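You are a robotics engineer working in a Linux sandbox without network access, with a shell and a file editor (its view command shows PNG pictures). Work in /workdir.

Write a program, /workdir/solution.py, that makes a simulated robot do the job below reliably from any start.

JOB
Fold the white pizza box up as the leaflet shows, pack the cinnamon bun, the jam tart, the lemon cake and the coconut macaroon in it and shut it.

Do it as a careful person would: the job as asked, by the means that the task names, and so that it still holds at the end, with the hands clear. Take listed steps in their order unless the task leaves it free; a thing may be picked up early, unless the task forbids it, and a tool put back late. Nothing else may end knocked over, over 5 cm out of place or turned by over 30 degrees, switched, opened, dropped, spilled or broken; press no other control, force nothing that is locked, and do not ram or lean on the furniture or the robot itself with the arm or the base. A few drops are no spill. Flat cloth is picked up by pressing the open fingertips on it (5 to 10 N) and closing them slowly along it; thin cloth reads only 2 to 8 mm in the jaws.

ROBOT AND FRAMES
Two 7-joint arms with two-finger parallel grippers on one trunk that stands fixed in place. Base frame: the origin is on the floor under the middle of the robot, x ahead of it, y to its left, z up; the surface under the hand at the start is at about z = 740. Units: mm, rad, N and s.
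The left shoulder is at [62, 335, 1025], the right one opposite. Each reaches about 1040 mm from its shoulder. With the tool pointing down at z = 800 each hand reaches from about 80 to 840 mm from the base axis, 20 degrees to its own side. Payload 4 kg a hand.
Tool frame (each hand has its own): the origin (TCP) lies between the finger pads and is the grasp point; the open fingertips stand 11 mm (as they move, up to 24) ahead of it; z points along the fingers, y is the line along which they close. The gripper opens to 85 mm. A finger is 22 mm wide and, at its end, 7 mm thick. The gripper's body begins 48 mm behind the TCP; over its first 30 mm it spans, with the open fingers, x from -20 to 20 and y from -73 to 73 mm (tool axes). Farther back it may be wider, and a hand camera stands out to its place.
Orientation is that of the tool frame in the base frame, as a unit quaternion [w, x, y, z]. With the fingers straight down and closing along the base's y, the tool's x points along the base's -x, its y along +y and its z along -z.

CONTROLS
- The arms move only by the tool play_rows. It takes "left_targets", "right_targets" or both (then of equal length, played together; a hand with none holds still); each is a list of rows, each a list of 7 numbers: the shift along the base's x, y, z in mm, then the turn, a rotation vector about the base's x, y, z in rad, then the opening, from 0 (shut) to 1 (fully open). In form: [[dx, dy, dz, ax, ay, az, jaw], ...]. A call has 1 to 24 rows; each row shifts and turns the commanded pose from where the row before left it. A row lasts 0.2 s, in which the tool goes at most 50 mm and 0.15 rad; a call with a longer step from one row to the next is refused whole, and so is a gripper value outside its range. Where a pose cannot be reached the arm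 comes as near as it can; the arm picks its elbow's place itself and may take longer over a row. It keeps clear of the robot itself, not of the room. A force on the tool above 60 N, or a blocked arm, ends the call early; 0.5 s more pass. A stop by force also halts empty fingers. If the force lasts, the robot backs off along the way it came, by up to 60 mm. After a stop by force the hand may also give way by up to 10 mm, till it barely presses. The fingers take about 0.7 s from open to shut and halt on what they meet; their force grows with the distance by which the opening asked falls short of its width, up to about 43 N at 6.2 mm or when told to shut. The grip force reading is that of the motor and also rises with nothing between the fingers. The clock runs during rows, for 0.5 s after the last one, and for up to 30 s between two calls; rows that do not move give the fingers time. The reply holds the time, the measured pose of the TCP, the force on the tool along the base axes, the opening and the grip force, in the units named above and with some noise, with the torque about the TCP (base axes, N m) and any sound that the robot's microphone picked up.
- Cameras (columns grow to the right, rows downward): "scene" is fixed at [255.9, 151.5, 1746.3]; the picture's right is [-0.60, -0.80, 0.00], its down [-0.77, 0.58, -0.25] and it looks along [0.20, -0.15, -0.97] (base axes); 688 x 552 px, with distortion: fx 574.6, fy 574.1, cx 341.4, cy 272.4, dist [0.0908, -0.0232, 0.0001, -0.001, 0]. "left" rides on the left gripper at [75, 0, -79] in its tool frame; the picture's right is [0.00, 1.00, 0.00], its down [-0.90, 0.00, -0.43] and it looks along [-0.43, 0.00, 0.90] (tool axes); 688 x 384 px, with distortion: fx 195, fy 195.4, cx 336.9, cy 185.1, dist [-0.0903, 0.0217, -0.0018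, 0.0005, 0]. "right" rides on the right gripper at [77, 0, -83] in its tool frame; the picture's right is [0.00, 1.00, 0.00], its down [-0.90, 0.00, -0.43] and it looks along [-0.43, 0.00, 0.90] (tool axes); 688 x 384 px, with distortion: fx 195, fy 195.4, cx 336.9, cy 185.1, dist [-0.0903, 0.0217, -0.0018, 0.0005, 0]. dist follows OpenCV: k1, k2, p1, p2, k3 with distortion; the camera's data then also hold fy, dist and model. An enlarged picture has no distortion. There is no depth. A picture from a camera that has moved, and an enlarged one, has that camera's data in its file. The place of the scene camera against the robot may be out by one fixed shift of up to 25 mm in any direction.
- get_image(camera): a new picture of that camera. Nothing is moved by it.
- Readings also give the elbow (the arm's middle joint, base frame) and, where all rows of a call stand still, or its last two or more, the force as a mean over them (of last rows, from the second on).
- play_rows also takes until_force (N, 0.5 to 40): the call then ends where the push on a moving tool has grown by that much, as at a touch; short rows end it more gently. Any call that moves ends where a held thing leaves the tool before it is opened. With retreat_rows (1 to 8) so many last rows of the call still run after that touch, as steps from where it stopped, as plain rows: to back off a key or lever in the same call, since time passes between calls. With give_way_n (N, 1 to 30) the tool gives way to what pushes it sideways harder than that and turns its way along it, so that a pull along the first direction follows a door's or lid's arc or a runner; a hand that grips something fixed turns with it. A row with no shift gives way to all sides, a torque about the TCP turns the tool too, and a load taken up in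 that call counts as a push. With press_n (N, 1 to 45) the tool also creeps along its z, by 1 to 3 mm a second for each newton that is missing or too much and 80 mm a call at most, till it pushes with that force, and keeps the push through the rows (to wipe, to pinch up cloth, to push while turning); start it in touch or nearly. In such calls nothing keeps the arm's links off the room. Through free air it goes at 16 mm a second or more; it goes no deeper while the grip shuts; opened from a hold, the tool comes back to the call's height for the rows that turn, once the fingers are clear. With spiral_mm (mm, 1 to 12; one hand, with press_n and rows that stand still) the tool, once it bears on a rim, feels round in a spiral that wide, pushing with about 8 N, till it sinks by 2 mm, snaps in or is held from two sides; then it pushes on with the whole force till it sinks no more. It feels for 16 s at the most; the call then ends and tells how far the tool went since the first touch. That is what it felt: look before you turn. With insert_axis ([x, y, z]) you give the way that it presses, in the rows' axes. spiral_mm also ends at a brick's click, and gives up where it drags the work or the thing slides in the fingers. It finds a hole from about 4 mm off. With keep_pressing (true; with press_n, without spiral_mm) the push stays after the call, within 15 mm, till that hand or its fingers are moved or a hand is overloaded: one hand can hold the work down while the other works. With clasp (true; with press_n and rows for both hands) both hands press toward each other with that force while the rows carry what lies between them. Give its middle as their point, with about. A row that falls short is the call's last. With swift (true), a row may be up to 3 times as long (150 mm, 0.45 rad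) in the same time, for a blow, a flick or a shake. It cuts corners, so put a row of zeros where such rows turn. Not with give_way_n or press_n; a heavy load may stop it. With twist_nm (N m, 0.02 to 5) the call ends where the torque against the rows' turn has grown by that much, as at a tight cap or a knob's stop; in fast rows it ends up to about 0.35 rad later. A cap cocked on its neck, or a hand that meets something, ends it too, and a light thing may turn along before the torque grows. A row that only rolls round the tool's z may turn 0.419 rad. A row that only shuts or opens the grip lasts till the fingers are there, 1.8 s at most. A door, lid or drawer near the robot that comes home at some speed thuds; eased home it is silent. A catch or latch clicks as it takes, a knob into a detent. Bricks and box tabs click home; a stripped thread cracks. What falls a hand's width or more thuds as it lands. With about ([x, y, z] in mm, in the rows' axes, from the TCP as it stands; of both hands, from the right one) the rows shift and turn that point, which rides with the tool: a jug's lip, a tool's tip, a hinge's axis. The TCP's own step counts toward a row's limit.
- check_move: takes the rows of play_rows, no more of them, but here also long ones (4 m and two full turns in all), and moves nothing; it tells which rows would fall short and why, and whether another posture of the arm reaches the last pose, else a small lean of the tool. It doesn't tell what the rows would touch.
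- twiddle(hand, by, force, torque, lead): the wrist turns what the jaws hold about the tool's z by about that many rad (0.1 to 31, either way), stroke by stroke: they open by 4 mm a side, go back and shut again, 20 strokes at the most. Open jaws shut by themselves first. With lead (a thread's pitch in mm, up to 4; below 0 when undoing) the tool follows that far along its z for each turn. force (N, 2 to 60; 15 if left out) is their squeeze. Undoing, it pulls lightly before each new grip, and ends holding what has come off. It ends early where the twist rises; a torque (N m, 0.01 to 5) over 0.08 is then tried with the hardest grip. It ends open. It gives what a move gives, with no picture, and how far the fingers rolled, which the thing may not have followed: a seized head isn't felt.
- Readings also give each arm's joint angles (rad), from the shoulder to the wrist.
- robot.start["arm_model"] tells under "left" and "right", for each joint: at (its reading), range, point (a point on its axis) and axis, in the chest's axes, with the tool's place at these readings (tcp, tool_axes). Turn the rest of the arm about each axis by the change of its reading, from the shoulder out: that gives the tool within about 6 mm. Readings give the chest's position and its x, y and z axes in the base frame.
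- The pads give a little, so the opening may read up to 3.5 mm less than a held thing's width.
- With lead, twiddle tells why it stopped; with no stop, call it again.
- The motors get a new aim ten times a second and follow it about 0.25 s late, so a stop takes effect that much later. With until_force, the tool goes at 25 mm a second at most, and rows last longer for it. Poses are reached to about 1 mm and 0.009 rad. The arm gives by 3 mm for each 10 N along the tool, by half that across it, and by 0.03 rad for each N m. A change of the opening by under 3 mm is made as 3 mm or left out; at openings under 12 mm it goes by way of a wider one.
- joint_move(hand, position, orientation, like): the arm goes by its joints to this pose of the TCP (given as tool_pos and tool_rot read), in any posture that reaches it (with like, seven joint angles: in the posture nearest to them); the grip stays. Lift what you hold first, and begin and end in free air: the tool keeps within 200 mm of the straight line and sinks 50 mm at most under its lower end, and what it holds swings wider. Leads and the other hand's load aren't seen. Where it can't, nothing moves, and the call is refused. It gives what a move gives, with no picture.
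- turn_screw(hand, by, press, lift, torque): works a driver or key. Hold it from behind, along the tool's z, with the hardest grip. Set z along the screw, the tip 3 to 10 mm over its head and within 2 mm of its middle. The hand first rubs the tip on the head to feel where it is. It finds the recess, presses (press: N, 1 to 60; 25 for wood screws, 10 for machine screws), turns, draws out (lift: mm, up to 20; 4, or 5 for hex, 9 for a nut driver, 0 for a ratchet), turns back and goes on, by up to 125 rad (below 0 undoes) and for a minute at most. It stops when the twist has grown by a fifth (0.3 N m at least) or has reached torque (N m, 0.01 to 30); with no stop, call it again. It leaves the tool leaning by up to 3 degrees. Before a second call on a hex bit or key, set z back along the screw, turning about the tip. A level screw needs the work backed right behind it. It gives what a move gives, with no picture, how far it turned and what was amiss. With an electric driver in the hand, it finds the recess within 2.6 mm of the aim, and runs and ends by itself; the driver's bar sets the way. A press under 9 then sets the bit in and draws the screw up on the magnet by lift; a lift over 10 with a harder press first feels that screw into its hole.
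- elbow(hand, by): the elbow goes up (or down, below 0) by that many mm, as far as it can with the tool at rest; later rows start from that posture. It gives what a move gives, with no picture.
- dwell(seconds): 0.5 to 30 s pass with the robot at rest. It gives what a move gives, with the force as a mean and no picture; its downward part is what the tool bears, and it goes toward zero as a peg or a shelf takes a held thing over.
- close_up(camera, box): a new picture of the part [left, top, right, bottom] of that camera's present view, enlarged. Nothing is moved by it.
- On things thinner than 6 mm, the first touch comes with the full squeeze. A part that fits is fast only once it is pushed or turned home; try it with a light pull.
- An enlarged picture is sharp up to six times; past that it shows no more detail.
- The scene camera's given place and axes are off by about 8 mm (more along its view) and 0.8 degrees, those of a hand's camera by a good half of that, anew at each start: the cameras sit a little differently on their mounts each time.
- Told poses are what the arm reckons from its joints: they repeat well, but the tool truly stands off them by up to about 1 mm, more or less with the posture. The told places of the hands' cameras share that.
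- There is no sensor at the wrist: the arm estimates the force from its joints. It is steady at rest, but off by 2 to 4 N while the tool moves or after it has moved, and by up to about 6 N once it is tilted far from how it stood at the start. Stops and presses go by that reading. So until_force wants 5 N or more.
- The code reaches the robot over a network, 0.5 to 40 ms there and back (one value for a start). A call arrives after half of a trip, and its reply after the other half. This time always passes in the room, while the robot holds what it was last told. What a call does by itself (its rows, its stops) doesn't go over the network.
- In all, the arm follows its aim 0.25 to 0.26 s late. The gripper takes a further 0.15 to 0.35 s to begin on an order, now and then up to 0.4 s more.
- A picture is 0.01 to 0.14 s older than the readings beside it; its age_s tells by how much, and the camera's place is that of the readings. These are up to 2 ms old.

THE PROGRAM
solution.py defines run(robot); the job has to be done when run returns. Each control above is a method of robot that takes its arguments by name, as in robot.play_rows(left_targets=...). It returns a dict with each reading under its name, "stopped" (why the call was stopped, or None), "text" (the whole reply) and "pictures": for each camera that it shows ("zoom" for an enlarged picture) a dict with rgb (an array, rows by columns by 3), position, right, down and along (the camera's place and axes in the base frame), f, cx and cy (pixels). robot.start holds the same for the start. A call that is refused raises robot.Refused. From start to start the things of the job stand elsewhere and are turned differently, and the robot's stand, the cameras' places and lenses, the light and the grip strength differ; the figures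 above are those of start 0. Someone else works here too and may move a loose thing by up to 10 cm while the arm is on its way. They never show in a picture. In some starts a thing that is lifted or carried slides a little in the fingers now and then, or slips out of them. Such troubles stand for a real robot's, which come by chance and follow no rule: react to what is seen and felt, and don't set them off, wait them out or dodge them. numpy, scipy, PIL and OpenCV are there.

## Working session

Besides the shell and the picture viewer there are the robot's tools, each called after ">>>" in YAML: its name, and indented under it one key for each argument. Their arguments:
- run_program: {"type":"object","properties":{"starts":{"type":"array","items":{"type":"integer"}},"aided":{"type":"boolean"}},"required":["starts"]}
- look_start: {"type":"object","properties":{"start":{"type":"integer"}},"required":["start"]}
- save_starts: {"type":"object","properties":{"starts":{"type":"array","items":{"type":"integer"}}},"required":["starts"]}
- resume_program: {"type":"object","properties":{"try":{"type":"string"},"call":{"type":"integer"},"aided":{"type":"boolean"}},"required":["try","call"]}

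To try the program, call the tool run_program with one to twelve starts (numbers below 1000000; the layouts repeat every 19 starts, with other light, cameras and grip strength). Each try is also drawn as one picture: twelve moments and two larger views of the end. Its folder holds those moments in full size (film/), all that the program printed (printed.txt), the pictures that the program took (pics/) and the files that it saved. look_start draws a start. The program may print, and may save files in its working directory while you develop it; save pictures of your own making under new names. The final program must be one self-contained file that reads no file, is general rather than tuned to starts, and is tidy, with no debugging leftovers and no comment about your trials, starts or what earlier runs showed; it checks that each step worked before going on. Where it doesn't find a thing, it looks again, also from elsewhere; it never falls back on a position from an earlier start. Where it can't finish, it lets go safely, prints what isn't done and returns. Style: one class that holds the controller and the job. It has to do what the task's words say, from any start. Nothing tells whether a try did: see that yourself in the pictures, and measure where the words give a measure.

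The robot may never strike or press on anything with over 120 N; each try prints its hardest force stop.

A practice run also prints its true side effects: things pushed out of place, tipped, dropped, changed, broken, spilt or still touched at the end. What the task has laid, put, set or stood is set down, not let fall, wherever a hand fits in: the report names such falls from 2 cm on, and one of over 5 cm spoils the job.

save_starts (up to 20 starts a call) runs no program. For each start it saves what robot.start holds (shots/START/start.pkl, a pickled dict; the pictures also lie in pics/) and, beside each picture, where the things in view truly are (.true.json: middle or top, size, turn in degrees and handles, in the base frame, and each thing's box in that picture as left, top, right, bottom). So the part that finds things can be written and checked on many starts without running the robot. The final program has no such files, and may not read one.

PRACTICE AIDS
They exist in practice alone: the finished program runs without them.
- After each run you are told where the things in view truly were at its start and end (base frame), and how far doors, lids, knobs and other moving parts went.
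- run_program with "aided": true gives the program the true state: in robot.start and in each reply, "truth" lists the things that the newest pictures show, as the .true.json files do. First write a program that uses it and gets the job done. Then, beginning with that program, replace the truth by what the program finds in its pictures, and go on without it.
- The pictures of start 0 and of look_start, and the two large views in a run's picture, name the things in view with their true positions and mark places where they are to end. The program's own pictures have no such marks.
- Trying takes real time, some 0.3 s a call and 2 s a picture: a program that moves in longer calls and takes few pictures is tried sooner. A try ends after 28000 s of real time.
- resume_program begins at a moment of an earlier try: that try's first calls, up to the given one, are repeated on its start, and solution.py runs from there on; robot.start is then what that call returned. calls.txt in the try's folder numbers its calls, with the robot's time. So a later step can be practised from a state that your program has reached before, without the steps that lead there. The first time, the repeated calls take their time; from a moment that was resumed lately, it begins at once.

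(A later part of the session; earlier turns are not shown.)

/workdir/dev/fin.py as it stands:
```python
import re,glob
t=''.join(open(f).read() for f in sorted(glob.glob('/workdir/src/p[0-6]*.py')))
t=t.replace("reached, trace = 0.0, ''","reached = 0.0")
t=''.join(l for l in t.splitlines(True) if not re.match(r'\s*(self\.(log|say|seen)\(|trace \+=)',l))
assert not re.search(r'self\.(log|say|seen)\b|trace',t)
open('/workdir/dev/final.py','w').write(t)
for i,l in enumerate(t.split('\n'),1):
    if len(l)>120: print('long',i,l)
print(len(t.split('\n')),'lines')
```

```bash
cd /workdir && sed -n 860,1400p dev/final.py
```

```text
        self.grip(hand, 0)

    def spots(self, places, x, y):
        """Where a point of the box frame is with the box at each of many places, as complex numbers."""
        return places[:, :2] @ (1, 1j) + complex(self.mirror[0] * x, y) * np.exp(1j * np.radians(places[:, 2]))

    def lack(self, places, x, y, need):
        """By how much the free room round that point falls short of the need."""
        cell = (self.spots(places, x, y) - complex(*CHART_LOW)) / CHART_PITCH
        return np.maximum(need - ndimage.map_coordinates(self.room, [cell.real, cell.imag], order=1), 0)

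    def best_place(self, stages):
        """The place for the box where weighted stages of work have room and are in easy reach."""
        square = 180 * round(self.box[2] / 180)
        places = np.stack(np.meshgrid(self.box[0] + np.arange(-200, 201, 10), self.box[1] + np.arange(-300, 301, 10),
                                      square + np.arange(-30, 31, 3.0)), -1).reshape(-1, 3)
        places = np.vstack([self.box, places])

        cost = 0.004 * np.sum((places - self.box) ** 2, 1) + 3 * (places[:, 2] - square) ** 2
        middle = [(x, y) for x in (-76, 0, 76) for y in range(-80, 290, 60)]
        for x, y in middle + both_halves([(114, 182), (114, 261), (56, 325)]):
            cost += 4 * self.lack(places, x, y, 15) ** 2 + self.lack((places + self.box) / 2, x, y, 0) ** 2
        for weight, spaces, reaches in stages:
            cost += 8 * weight * sum(self.lack(places, *space) ** 2 for space in spaces)
            for hand, x, y in reaches:
                span = abs(self.spots(places, x, y) - complex(*SHOULDER[hand][:2]))
                cost += weight * (0.05 * (span - span.clip(340, 600)) ** 2 + (span - span.clip(285, 685)) ** 2)
        return places[np.argmin(cost) if cost[0] - cost.min() > 150 else 0]

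    def straddle(self, hand, wall, axes):
        """Lowers the open fingers on both sides of a spot of a wall."""
        self.move(hand, *[self.pose(hand, (*wall, z), axes, 40) for z in (75, 75, 22)], step=25)

    def draw_box(self, hand, wall, axes, opening, target):
        """Takes the box by a spot of a wall and draws it over the table toward a place."""
        self.straddle(hand, wall, axes)
        self.grip(hand, opening)
        grip, path = self.aim[hand], []
        for part in np.linspace(0, 1, 7):
            x, y, yaw = part * (target - self.box)
            rotation = turn(yaw * UP)
            path.append(Pose(self.origin + (x, y, 0) + rotation @ (grip.place - self.origin),
                             rotation @ grip.axes, opening))
        self.haul(hand, *path, step=15, swing=3)
        done = np.argmin([np.linalg.norm(pose.place - self.aim[hand].place) for pose in path]) / 6
        self.box = self.box + done * (target - self.box)
        self.grip(hand, 40)

    def slide_box(self, hand, wall, camera, opening, target):
        """Slides the box to a place and checks that it is there."""
        for _ in range(3):
            if np.linalg.norm((target - self.box) * (1, 1, 3)) < 15:
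                return
            self.let_go()
            self.retire(*set(SHOULDER) - {hand})
            self.draw_box(hand, wall, down(camera), opening, target)
            self.inspect(hand, 2 * wall[1] if camera == BACK else -20, camera)

    def pull_free(self, side, target):
        """Holds down what lies on the blank and draws the blank out from under it by a raised side."""
        x, y, _ = self.local(self.burden)
        above = self.pose(self.aft, (x, y, 130), down(FAR))
        self.move(self.aft, self.risen(self.aft, 130), above)
        self.move(self.aft, self.pose(self.aft, (x, y, 2), down(FAR), push=-14 * UP), step=12)
        self.let_go()
        self.draw_box(self.fore, (side * 76.5, -25), down(FRONT, 20, FRONT), 0, target)
        self.move(self.aft, above, step=20)
        self.retire(self.fore)
        self.inspect(self.aft, 150, FAR)
    # ---------------------------------------------------------------- the leaflet's steps

    def side_needs(self, side):
        """The spaces (x, y, radius) that raising a side needs, and the spots that the hands' wrists have to reach."""
        spaces = [(side * 145, y, 20) for y in (-20, 30)] + [(-185, 5, 20)] * (side < 0)
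        return spaces, [(self.aft, side * 140, 0)] * 3

    def tray_needs(self):
        spaces = [(x, y, 20) for x in (-115, 115) for y in (-115, 115)] + [(-150, y, 15) for y in (-140, -60, 60)]
        reaches = [(self.aft, -100, 125), (self.aft, 100, 125), (self.fore, -80, -125), (self.fore, 0, -45),
                   (self.fore, 0, -190)]
        return spaces + [(0, -205, 25), (-60, -185, 20), (60, -185, 20)], reaches

    def latch_needs(self):
        spaces = [(x, y, 20) for x in (-60, 60) for y in (-120, -185)]
        return spaces, [(self.fore, -45, -80)] + [(self.aft, -70, -200)] * 5

    def lid_needs(self):
        spaces = [(140, 200, 15), (-175, 200, 20), (-150, 260, 15), (0, 345, 25), (0, -120, 20), (80, -100, 20),
                  (-80, -100, 20), (-150, -60, 15), (-150, 60, 15)]
        return spaces, [(self.fore, 0, 20), (self.aft, 0, 330), (self.aft, 0, 82)] + [
            (self.aft, side * 128, 200) for side in (1, -1)] * 3

    def stand_up(self, name, held_at, least, top):
        """Raises a side or a wing and overbends it till it rests at the angle least or more."""
        hand, y = self.aft, held_at + 35
        ears = [ear for ear, panel in PANELS.items() if panel.parent == name]
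        for force, lean in EDGE_PUSHES:
            self.hold(self.fore, held_at)
            if self.angles[name] < 18:
                self.inspect(hand, y + 65, FAR)
                self.lift_edge(hand, name, y, force, lean)
            if self.angles[name] >= 18:
                self.bend(hand, name, y, top)
                states = [{**self.angles, **dict.fromkeys(ears, splay)} for splay in (-15.0, -42.0) if ears]
                self.inspect(hand, y + 50, BACK, name, *ears[-1:], name, states=states)
                self.angles.update({ear: self.angles[ears[-1]] for ear in ears})
                if self.angles[name] >= least:
                    return
                if self.angles[name] > 70:
                    top, least = min(top + (least + 2.5 - self.angles[name]) / 0.6, 168), least - 2
        raise JobFailed(f'a {name[0]} does not stay up')

    def fold_sides(self):
        """Raises the handier side, draws the box by it to a good place and there sets both sides upright."""
        def trouble(side):
            spot = self.origin + self.axes @ (side * 140, 0, 0)
            span = np.linalg.norm((spot - SHOULDER[self.aft])[:2])
            wound = abs(twist(self.aft, spot, self.axes @ down(BACK)))
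            lack = max(self.lack(self.box[None], *space)[0] for space in self.side_needs(side)[0])
            return 4 * lack + abs(span - np.clip(span, 320, 620)) + 2 * max(wound - 150, 0)

        first = min((1, -1), key=trouble)
        self.stand_up(('side', first), -30, 80, 158)
        self.angles['side', first] = min(self.angles['side', first], 87.0)
        target = self.best_place([(1, *self.side_needs(-first)), (1, *self.tray_needs()), (0.1, *self.lid_needs())])
        if self.burden is not None:
            self.pull_free(first, target)
        self.let_go()
        self.slide_box(self.aft, (first * 76.5, 20), BACK, 0, target)
        self.stand_up(('side', first), -30, 88, 167)
        self.stand_up(('side', -first), -30, 88, 158)
        self.let_go()

    def fold_ears(self):
        for kind, hand, holder, end, least, top in (('back ear', self.aft, self.fore, 1, 87, 171),
                                                    ('front ear', self.fore, self.aft, -1, 78, 157)):
            for name in ((kind, 1), (kind, -1)):
                for attempt in range(5):
                    self.hold(holder, -30 * end)
                    self.inspect(hand, 70 * end, 90 * end, name, ('side', name[1]))
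                    if self.angles[name] >= least - attempt:
                        break
                    self.turn_ear(hand, name, top + 4 * attempt)
                    self.angles[name] = least + 5
                else:
                    raise JobFailed(f'a {kind} does not stay turned in')

    def square_sides(self):
        """Pinches upright each side that leans out, so that the front wall bears on the sides' ends."""
        for side in (1, -1, 1, -1):
            if self.angles['side', side] < 88:
                self.straddle(self.fore, (side * 76.5, -25), down(FRONT, 20, FRONT))
                self.grip(self.fore, 0)
                self.grip(self.fore, 40)
                self.inspect(self.fore, -70, FRONT, ('side', side))

    def take_end(self, hand, name, holder, held_at):
        """Lifts the panel at one end of the blank far enough to pinch it, and pinches it."""
        for force, lean in EDGE_PUSHES:
            self.hold(holder, held_at)
            self.inspect(hand, PANELS[name].hinge[1], FAR, *[name] * bool(self.angles[name]))
            if self.angles[name] < 17:
                self.lift_edge(hand, name, PANELS[name].hinge[1], force, lean)
            if self.angles[name] >= 17:
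                (self.scoop if self.angles[name] < 48 else self.pinch_from_above)(hand, name)
                if self.holds(hand) and self.state[hand + '_opening'] < 2 * CARD:
                    return
                self.grip(hand, 36)
        raise JobFailed('an end of the blank cannot be lifted')

    def raise_front(self):
        hand = self.fore
        for _ in range(3):
            self.take_end(hand, 'inner', self.aft, 30)
            if self.haul(hand, *[self.end_pose(hand, 'inner', chain, max(30 - chain / 2, 0))
                                 for chain in range(5, 96, 10)], step=10):
                self.wait(4)
                self.move(hand, *[self.end_pose(hand, 'inner', chain, 90 - chain) for chain in (85, 75, 65)], step=10)
                self.trim({hand: np.zeros(3)})
                for opening in (6, 12, 60):
                    self.grip(hand, opening)
                self.move(hand, self.pose(hand, (0, -135, 115), down(FAR), 60), step=15)
                self.angles.update(front=52.0, inner=12.0)
            self.inspect(hand, -120, FAR, 'front', 'inner', height=150)
            if self.angles['front'] > 12:
                return
        raise JobFailed('the front wall does not come up')

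    def crease_inner(self):
        """Pushes the front wall upright and the inner wall over the ears, near the top so that both creases take."""
        def at(y, z, lean=0, inward=0, downward=0):
            return self.pose(self.fore, (0, y, z), down(FAR, lean, FRONT), push=(0, inward, -downward))

        for _ in range(3):
            self.hold(self.aft, 30)
            outside = self.outline('front', 'inner')[:, 1].min() - 18
            sweep = [(-93 - 52 * c, max(53 * s - 2, 6))
                     for c, s, _ in map(unit, np.linspace(min(self.angles['front'], 55), 55, 3))]
            self.move(self.fore, at(outside, 115), at(outside, sweep[0][1], 30), step=25)
            self.move(self.fore, *[at(y, z, 30) for y, z in sweep + [(-93, 50)]], at(-89, 60), step=10)
            self.move(self.fore, at(-80, 62, 0, 2, 3), at(-72, 60, 0, 3, 6), at(-65, 57, 0, 2, 8), step=6)
            self.move(self.fore, *[at(-70, z, 0, 0, force) for z, force in ((57, 8), (57, 8), (53, 13), (45, 15))],
                      step=3)
            self.wait(5)
            self.move(self.fore, at(-66, 60), at(-70, 80), at(-100, 90), at(-130, 110), step=15)
            self.angles.update(front=52.0, top=54.0, inner=12.0)
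            self.inspect(self.fore, -120, FAR, 'front', 'top')
            if self.angles['front'] + self.angles['top'] > 80:
                return
        raise JobFailed('the inner wall does not take its crease')

    def roll_inner(self):
        """With one finger against the front wall, hooks the inner wall down with the other and squeezes."""
        hand = self.fore

        def at(y, z, lean, opening):
            axes = down(FAR, lean, FRONT)
            return self.pose(hand, (0, y, z), axes, opening, (0, -np.sign(axes[1, 1]) * opening / 2, 0))

        self.move(hand, *[at(-185, 100, 0, 85)] * 3, at(-150, 60, 55, 85), at(-135, 36, 55, 85), step=30)
        self.move(hand, at(-107, 35, 55, 85), at(-95, 42, 55, 85), at(-82, 44, 55, 85), step=8)
        self.move(hand, *[at(-82, 44, 55, opening) for opening in (77, 69, 61, 53, 46, 46)])
        path = []
        for dip, height in ((-30, 44), (-15, 41), (0, 38), (15, 35), (30, 32), (45, 32), (55, 29), (63, 26)):
            c, s, _ = unit(dip)
            y, z = 2.7 + 36 * c + 1.5 * s, 57 - 36 * s + 1.5 * c - height
            path.append(at(-82, height - 2, max(0, azimuth_of((y, z))), np.hypot(y, z)))
        for part in (path[:3], path[3:6], path[6:]):
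            self.move(hand, *part, step=3, swing=4.5)
        self.move(hand, at(-83, 12, 0, 20), step=4)
        for y, opening in ((-83, 16), (-83, 12), (-82, 8)):
            self.move(hand, *[at(y, 12, 0, opening)] * 3)

    def clamp_front(self):
        """Squeezes the double wall beside its middle, again and again. Tells whether its two layers lie together."""
        spots = [(0, 12)] + 4 * [(-45, 13), (-45, 24)]
        poses = [self.pose(self.fore, (x, -78.4, z), down(FAR), 24) for x, z in spots]
        for start, end in zip(poses, poses[1:]):
            self.move(self.fore, start, start, start, end, step=10)
            self.grip(self.fore, 6)
            if self.state[self.fore + '_opening'] < 13:
                return True
        return False

    def press_tabs(self):
        """Presses on the top of the clamped double wall till the tabs click into their slots."""
        def at(y, z, force=0):
            return self.pose(self.aft, (45, y, z), down(BACK, 35, BACK), push=-force * UP)

        self.let_go()
        clamp, y = self.aim[self.fore], -82.5
        self.move(self.aft, at(-20, 80), at(y, 70), at(y, 62), at(y, 58), step=15)
        for force, drag in ((15, 0), (25, 0), (32, 0), (38, 10), (42, 20), (45, 30), (47, 35)):
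            latched = self.clicks > 0
            dragging = clamp._replace(place=clamp.place + self.give(self.fore, clamp.place, -drag * UP))
            self.play({self.aft: [at(y, 58, force)], self.fore: [dragging]}, step=3)
            slipped_off = self.tip(self.aft)[2] < 48
            if latched or slipped_off:
                break
            y += 0.6 * np.clip(self.tip(self.fore)[1] - 4 - self.tip(self.aft)[1], -3, 3)
        self.wait(3)
        self.play({self.aft: [at(y, 60), at(y, 70), at(20, 90)], self.fore: [clamp]}, step=15)
        self.move(self.aft, self.pose(self.aft, (0, 200, 150), down(BACK)))

    def fold_front(self):
        """Rolls the front wall over the ears and latches it, then draws the box to a good place for the lid."""
        hand, wall = self.fore, (0, -78.4)
        self.square_sides()
        self.raise_front()
        self.crease_inner()
        upright = dict(self.angles, front=89.5, top=83.0, inner=96.0)
        upright.update({(kind, side): 90.0 for kind in ('side', 'front ear') for side in (1, -1)})
        sprung = dict(upright, front=54.0, top=55.0, inner=48.0)
        self.clicks = 0
        for _ in range(4):
            self.hold(self.aft, 30)
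            self.roll_inner()
            clamped = self.clamp_front()
            if clamped:
                self.press_tabs()
            self.angles = dict(upright)
            if self.clicks:
                self.grip(hand, 50)
                self.inspect(hand, -60, FAR)
                self.slide_box(hand, wall, FAR, 5, self.best_place([(1, *self.lid_needs())]))
                return
            self.hold(self.aft, 30)
            self.grip(hand, 50)
            self.move(hand, self.risen(hand, 90))
            self.wait(20)
            self.inspect(hand, -60, FAR, 'front', states=[upright, sprung])
            if self.angles['front'] < 30:
                self.crease_inner()
            elif clamped and self.angles['front'] > 68:
                self.slide_box(hand, wall, FAR, 5, self.best_place([(1, *self.latch_needs())]))
        raise JobFailed('the tabs do not click into their slots')

    def hoist_lid(self, up, back_down):
        """Takes the lid by its flap and swings it up and down again, through pairs of lid angle and lean."""
        hand = self.aft
        for _ in range(3):
            self.take_end(hand, 'flap', self.fore, 168)
            self.angles['flap'] = max(self.angles['flap'], 60.0)
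            self.hold(self.fore, -20)
            if self.haul(hand, *[self.end_pose(hand, 'flap', *pair) for pair in up], step=20):
                self.wait(3)
                if self.haul(hand, *[self.end_pose(hand, 'flap', *pair) for pair in back_down], step=20):
                    return
            self.grip(hand, 40)
            self.inspect(hand, 330, FAR, 'back', 'flap', height=280)
        raise JobFailed('the lid keeps slipping out of the fingers')

    def fold_back(self):
        """Creases the back wall by standing the lid up, lays the lid down again and creases its flap."""
        hand = self.aft
        for _ in range(2):
            self.hoist_lid([(chain, max(30 - chain, 0)) for chain in range(5, 91, 5)],
                           [(chain, 0) for chain in range(85, -1, -5)])
            self.move(hand, self.end_pose(hand, 'flap', 0, -20), step=5)
            self.wait(4)
            self.move(hand, *[self.end_pose(hand, 'flap', 0, 20)] * 2)
            self.angles['flap'] = 70.0
            self.hold(self.fore, 168)
            self.grip(hand, 30)
            self.move(hand, self.pose(hand, (0, 310, 75), down(FAR, 20, BACK), 30), step=20)
            self.angles['flap'] = 62.0
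            self.inspect(hand, 280, FAR, 'flap')
            if self.angles['flap'] > 48:
                return
        raise JobFailed('the flap does not take its crease')

    def lid_pose(self, back, lid, radius):
        """Shut fingers behind the lid, so far from its hinge, with the back wall and the lid at these angles."""
        along, under = slope(BACK, back + lid)
        point = (0, 81.6, CARD / 2) + 49 * slope(BACK, back)[0] + radius * along + under * (0, 9, 3)
        return self.pose(self.aft, point, down(FAR, 20, BACK))

    def fold_lid(self):
        """Folds the wings, raises the lid again and creases its hinge."""
        hand, axes = self.aft, down(FAR, 20, BACK)
        for side in (1, -1):
            self.stand_up(('wing', side), 168, 89, 158)
        for top in (60, 75, 85):
            self.hoist_lid(*[[(chain, max(20 - 0.8 * chain, -30)) for chain in chains]
                             for chains in (range(5, top + 1, 5), range(top, 24, -5))])
            self.grip(hand, 50)
            self.angles['back'] = 12.0
            self.inspect(hand, 280, FAR, 'back', height=210)
            if self.outline('lid')[:, 2].max() < 24:
                continue
            self.move(hand, self.pose(hand, (0, 330, 170), axes), self.pose(hand, (0, 315, 16), axes))
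            self.move(hand, *[self.pose(hand, (0, 85, -25) + 202 * slope(BACK, back)[0], axes)
                              for back in (12, 20, 30, 40, 50, 60)],
                      *[self.lid_pose(back, lid, 140) for back, lid in ((70, 0), (80, 0), (90, 0), (90, 25))], step=20)
            self.wait(5)
            self.move(hand, *[self.lid_pose(back, 0, 140) for back in (90, 75, 60, 45, 35)],
                      self.pose(hand, (0, 300, 130), axes), self.pose(hand, (0, 300, 220), axes), step=20)
            self.angles.update(back=44.0, lid=8.0)
            self.inspect(hand, 230, FAR, 'back', 'lid', height=250)
            if self.angles['back'] > 25:
                self.let_go()
                self.retire(hand)
                return
        raise JobFailed('the lid does not stay up')

    # ---------------------------------------------------------------- packing

    def way_to(self, point, axes, opening):
        """The left hand's way to a point, over the box's walls and round its raised lid."""
        start = self.tip('left')
        start[2] = max(start[2], 74)
        stops = [start, point]
        line = np.linspace(start, point, 20)
        if np.any((abs(line[:, 0]) < 150) & (abs(line[:, 1] - 190) < 90) & (line[:, 2] < 225)):
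            outer = max(start[0], point[0], key=abs)
            x = outer if abs(outer) > 165 else -165
            stops[1:1] = [(x, *start[1:]), (x, *point[1:])]
        return [self.risen('left', 74)] + [self.pose('left', stop, axes, opening) for stop in stops[1:]]

    def look_down_on(self, place, height, camera, opening):
        """A view from the left camera straight above a place of the base frame."""
        x, y, _ = self.local(place) - 75 * unit(camera)
        self.move('left', *self.way_to((x, y, height), down(camera), opening))
        return self.picture('left')

    def pinpoint(self, pastry, place):
        """Looks closely at the place where a pastry seems to be. Returns its exact place, or None."""
        for _ in range(3):
            in_box = np.abs(self.local(place)[:2]).max() < 90
            view = self.look_down_on(place, 80, FAR if in_box else self.camera_for(pastry), pastry.width + 12)
            guess, (place, score) = place, self.spot_pastry(self.zoomed(view, place), pastry, place, 35)
            if score < (0.48 if in_box else 0.62):
                return None
            if np.linalg.norm(place - guess) < 14:
                break
        return place

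    def likely_place(self, view, pastry, middle):
        """Goes through the likeliest spots of a wide view, enlarged. Returns one that shows the pastry, or None."""
        shun = [self.pastries[other] for other in PASTRIES[:PASTRIES.index(pastry)]]
        for _ in range(4):
            spot, score = self.spot_pastry(view, pastry, middle, 260, shun)
            place, score = self.spot_pastry(self.zoomed(view, spot), pastry, spot, 35, shun)
            if score > 0.62:
                return place
            shun.append(spot)
        return None

    def find_pastry(self, pastry, near):
        """Looks for a pastry from above a likely place, then from elsewhere."""
        for x, y in (near[:2] + (30, 0), (540, 240), (680, 200), self.box[:2] + (30, 0), (420, 200), (560, 60),
                     near[:2], self.box[:2] - (60, 0)):
            middle = np.array([x, y, TABLE])
            view = self.look_down_on(middle, 235, FAR, 85)
            for other in PASTRIES[PASTRIES.index(pastry) + 1:]:
                place, score = self.spot_pastry(view, other, middle, 260)
                if score > 0.62:
                    self.pastries[other] = place
            place = self.likely_place(view, pastry, middle)
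            exact = None if place is None else self.pinpoint(pastry, place)
            if exact is not None:
                return exact
        raise JobFailed(f'the {pastry.name} is not to be seen')

    @staticmethod
    def camera_for(pastry):
        """The camera's azimuth with which the jaws lie along the box's diagonal at a pastry's place."""
        return 225 if np.prod(pastry.place) > 0 else 135

    def grip_axes(self, pastry, spot):
        """The tool axes with which the open fingers best clear the box and the other pastries."""
        others = [self.local(place)[:2] for other, place in self.pastries.items() if other != pastry]
        half = pastry.width / 2 + 6

        def clearance(camera):
            across, along = unit(camera)[:2], unit(camera + 90)[:2]
            tips, knuckles = (np.array([spot[:2] + x * across + side * y * along for x in (-10, 0, 10)
                                        for side in (1, -1) for y in (half, half + thickness)])
                              for thickness in (14, 26))
            beyond = np.abs(knuckles).max(1) - 78
            gaps = [np.min(beyond if np.abs(spot[:2]).max() > 78 else -beyond) - 3]
            gaps += [np.linalg.norm(tips - other, axis=1).min() - 25 for other in others]
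            return sum(min(gap, 6) for gap in gaps) - 0.01 * abs(camera - self.camera_for(pastry))

        return down(max(range(90, 271, 15), key=clearance))

    def carries(self):
        """Whether the left hand feels the slight push of a pastry between its fingers."""
        return np.mean([self.wait(0.5)['left_finger_force'] for _ in range(5)]) > 0.2

    def pick(self, pastry, place):
        """Feels down to what a pastry stands on and takes it gently. Tells whether it is in the fingers."""
        hand, spot = 'left', self.local(place)
        axes, wide, tight = self.grip_axes(pastry, spot), pastry.width + 12, pastry.width - SQUEEZE

        def at(z, opening):
            return self.pose(hand, (*spot[:2], z), axes, opening)

        self.move(hand, at(80, wide), at(58, wide), step=25)
        now, score = self.spot_pastry(self.zoomed(self.picture(hand), place), pastry, place, 25)
        if score < 0.38 or np.linalg.norm(now - place) > 14:
            return False
        self.move(hand, at(-4, wide), step=4, until_force=6)
        ground = self.tip(hand)[2]
        if ground > 16:
            return False
        low = at(max(ground, 0) + 2, tight)
        self.move(hand, low._replace(opening=wide))
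        self.grip(hand, tight)
        self.move(hand, at(ground + 10, tight), step=4)
        if self.carries():
            return True
        self.move(hand, low, step=4)
        self.grip(hand, wide)
        return False

    def lower(self, spot, axes):
        """Lowers the left hand's pastry at a spot. Tells whether nothing was in the way."""
        def at(z):
            return self.pose('left', (*spot[:2], z), axes, self.aim['left'].opening)

        clear = self.move('left', at(70), at(24), step=10, until_force=10)
        if clear:
            self.move('left', at(CARD + 1), step=2.5, until_force=5)
        return clear

    def set_down(self, pastry, source):
        """Carries the held pastry to its place, or else back to its source. Tells whether it got to its place."""
        hand, axes = 'left', down(self.camera_for(pastry))

        def carry_to(spot):
            self.move(hand, *self.way_to((*spot[:2], 74), axes, self.aim[hand].opening), step=25, swing=6)

        carry_to(pastry.place)
        self.settle([self.picture(hand)])
        arrived = self.lower(pastry.place, axes)
        if not arrived and self.carries():
            carry_to(self.local(source))
            self.lower(self.local(source), axes)
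        x, y, z = self.tip(hand)
        self.move(hand, *[self.pose(hand, (x, y, z + 1), axes, pastry.width + 5)] * 6)
        self.move(hand, self.risen(hand, 74), step=15)
        return arrived

    def pack(self, pastry, near):
        """Puts one pastry in its place. Returns where it was found."""
        to_come = np.array([other.place for other in PASTRIES[PASTRIES.index(pastry) + 1:]]).reshape(-1, 2)
        found, now = [], None
        for _ in range(6):
            found.append(self.find_pastry(pastry, near) if now is None else now)
            arrived = self.pick(pastry, found[-1]) and self.set_down(pastry, found[-1])
            near, now = self.measured('left').place, None
            if arrived:
                now = self.pinpoint(pastry, self.origin + self.axes @ (*pastry.place, 22))
            if now is not None:
                self.pastries[pastry], spot = now, self.local(now)[:2]
                if np.abs(spot).max() < 40 and np.all(np.linalg.norm(to_come - spot, axis=1) > 49):
                    return found[0]
        raise JobFailed(f'the {pastry.name} does not get into its place')

    def pack_all(self):
        self.retire('right')
        near = np.array([510.0, 240.0])
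        for pastry in PASTRIES:
            near = self.pack(pastry, near)

    # ---------------------------------------------------------------- shutting

    def close_lid(self, tuck):
        """One hand swings the lid over and presses it home while the other tucks the flap in, so deep."""
        fore, aft = self.fore, self.aft

        def finger(y, z, lean):
            return self.pose(fore, (0, y, z), down(FRONT, lean, FRONT), pad=(-11, 0, 0))

        def astride(gap, lean=None, opening=None):
            along, under = slope(FRONT, gap)
            point = (0, 81.6, 50.5) + 70 * along - CARD / 2 * under
            _, y, z = point - (0, 84, 27)
            axes = down(FAR, azimuth_of((-y, z)) if lean is None else lean, BACK)
            opening = min(85, np.hypot(y, z)) if opening is None else opening
```

```bash
cd /workdir && sed -n 1400,1470p dev/final.py; tail -c 200 src/p5_fold.py | cat -A | tail -4; head -3 src/p6_job.py | cat -A
```

```text
            opening = min(85, np.hypot(y, z)) if opening is None else opening
            return self.pose(aft, point, axes, opening, (0, -np.sign(axes[1, 1]) * opening / 2, 0))

        self.move(fore, finger(-105, 90, 35), finger(-105, 38, 35), finger(-83, 38, 35), step=25)
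        self.move(aft, *[self.pose(aft, (0, 300, z), down(FAR, 20, BACK)) for z in (230, 110)])
        self.move(aft, *[self.lid_pose(*stage) for stage in (
            (35, 0, 140), (45, 5, 135), (55, 8, 125), (70, 5, 120), (80, 5, 120), (90, 5, 120), (90, 15, 115))],
            step=20)
        if self.move(aft, *[self.lid_pose(90, *stage) for stage in ((30, 100), (45, 85), (66, 72))], until_force=20):
            self.move(aft, *[astride(24, 20, opening) for opening in np.linspace(0, 85, 12)], astride(24), step=10)
            self.move(fore, finger(-110, 38, 35), finger(-112, 72, 8), step=15)
            self.move(fore, finger(-95, 70, 8), finger(-82, 63, 8), finger(tuck - 82, 57, 8), step=5)
            entered = self.move(aft, astride(18), astride(11), step=4, until_force=20)
            self.move(fore, finger(-100, 60, 8), finger(-150, 90, 8), step=15)
            if entered:
                self.move(aft, astride(5), astride(0), step=4, until_force=20)
                self.wait(6)
        here = self.aim[aft]
        self.move(aft, *[here._replace(place=here.place + self.axes @ away)
                         for away in ((0, 10, 5), (0, 60, 80), (0, 160, 150))], step=12)
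        self.retire(aft)

    def shut(self):
        self.retire(self.aft)
        self.inspect(self.fore, -60, FAR, 'back')
        for tuck in (15, 19, 17):
            self.close_lid(tuck)
            states = [dict(self.angles, back=back, lid=lid, flap=flap)
                      for back, lid, flap in ((88.0, 92.0, 88.0), (85.0, 75.0, 70.0), (55.0, 50.0, 64.0))]
            self.wait(10)
            self.inspect(self.fore, -110, FAR, 'lid', 'back', height=170, states=states)
            if abs(self.angles['back'] + self.angles['lid'] - 180) < 5:
                self.retire(self.fore)
                return
        raise JobFailed('the lid does not stay shut')

    # ---------------------------------------------------------------- the job

    def back_out(self):
        """Lets go of everything and lifts both hands."""
        self.let_go()
        for hand in SHOULDER:
            if self.holds(hand):
                self.grip(hand, min(self.state[hand + '_opening'] + 25, 85))
        self.play({hand: [self.risen(hand, 240)] for hand in SHOULDER}, step=20)

    def work(self):
        steps = {'find the blank': self.survey, 'raise the sides': self.fold_sides, 'turn the ears in': self.fold_ears,
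                 'latch the front wall': self.fold_front, 'crease the back wall and the flap': self.fold_back,
                 'fold the wings and raise the lid': self.fold_lid, 'pack the pastries': self.pack_all,
                 'shut the box': self.shut}
        for number, step in enumerate(steps.values()):
            try:
                step()
            except (JobFailed, self.robot.Refused) as trouble:
                self.back_out()
                print(f'Stopped: {trouble}. Not done: {", ".join(list(steps)[number:])}.')
                return
        print('The box is folded, packed and shut.')


def run(robot):
    BoxPacker(robot).work()
    self.draw_box(self.fore, (side * 76.5, -25), down(FRONT, 20, FRONT), 0, target)$
        self.move(self.aft, above, step=20)$
        self.retire(self.fore)$
        self.inspect(self.aft, 150, FAR)$
    # ---------------------------------------------------------------- the leaflet's steps$
$
    def side_needs(self, side):$
```

```bash
cd /workdir && echo "" >> src/p5_fold.py && python3 dev/fin.py && cp dev/final.py solution.py && cp dev/final.py dev/final_092.py && rm -rf src_092 && cp -r src src_092 && python3 -m py_compile solution.py && (python3 -m pyflakes solution.py 2>/dev/null; diff dev/final_083.py solution.py); grep -n "truth\|open(\|print(" solution.py
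```

```text
1464 lines
928a929
> 
963,964c964,965
<                 self.angles.update({ear: min(self.angles[ear], -20.0) for ear in ears})
<                 self.inspect(hand, y + 50, BACK, name, *ears[-1:], name)
---
>                 states = [{**self.angles, **dict.fromkeys(ears, splay)} for splay in (-15.0, -42.0) if ears]
>                 self.inspect(hand, y + 50, BACK, name, *ears[-1:], name, states=states)
1094,1098c1095,1098
<         """Squeezes the double wall beside its middle. Tells whether its two layers lie together."""
<         def at(x, z):
<             return self.pose(self.fore, (x, -78.4, z), down(FAR), 24)
< 
<         for start, end in ((at(0, 12), at(-45, 13)), (at(-45, 13), at(-45, 24))):
---
>         """Squeezes the double wall beside its middle, again and again. Tells whether its two layers lie together."""
>         spots = [(0, 12)] + 4 * [(-45, 13), (-45, 24)]
>         poses = [self.pose(self.fore, (x, -78.4, z), down(FAR), 24) for x, z in spots]
>         for start, end in zip(poses, poses[1:]):
1136,1143c1136,1139
<             if self.angles['front'] < 68:
<                 self.hold(self.aft, 30)
<                 self.roll_inner()
<             else:
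<                 self.slide_box(hand, wall, FAR, 5, self.best_place([(1, *self.latch_needs())]))
<                 self.straddle(hand, wall, down(FAR))
<                 self.grip(hand, 5)
<             if self.clamp_front():
---
>             self.hold(self.aft, 30)
>             self.roll_inner()
>             clamped = self.clamp_front()
>             if clamped:
1152a1149,1150
>             self.move(hand, self.risen(hand, 90))
>             self.wait(20)
1153a1152,1155
>             if self.angles['front'] < 30:
>                 self.crease_inner()
>             elif clamped and self.angles['front'] > 68:
>                 self.slide_box(hand, wall, FAR, 5, self.best_place([(1, *self.latch_needs())]))
1457:                print(f'Stopped: {trouble}. Not done: {", ".join(list(steps)[number:])}.')
1459:        print('The box is folded, packed and shut.')
```

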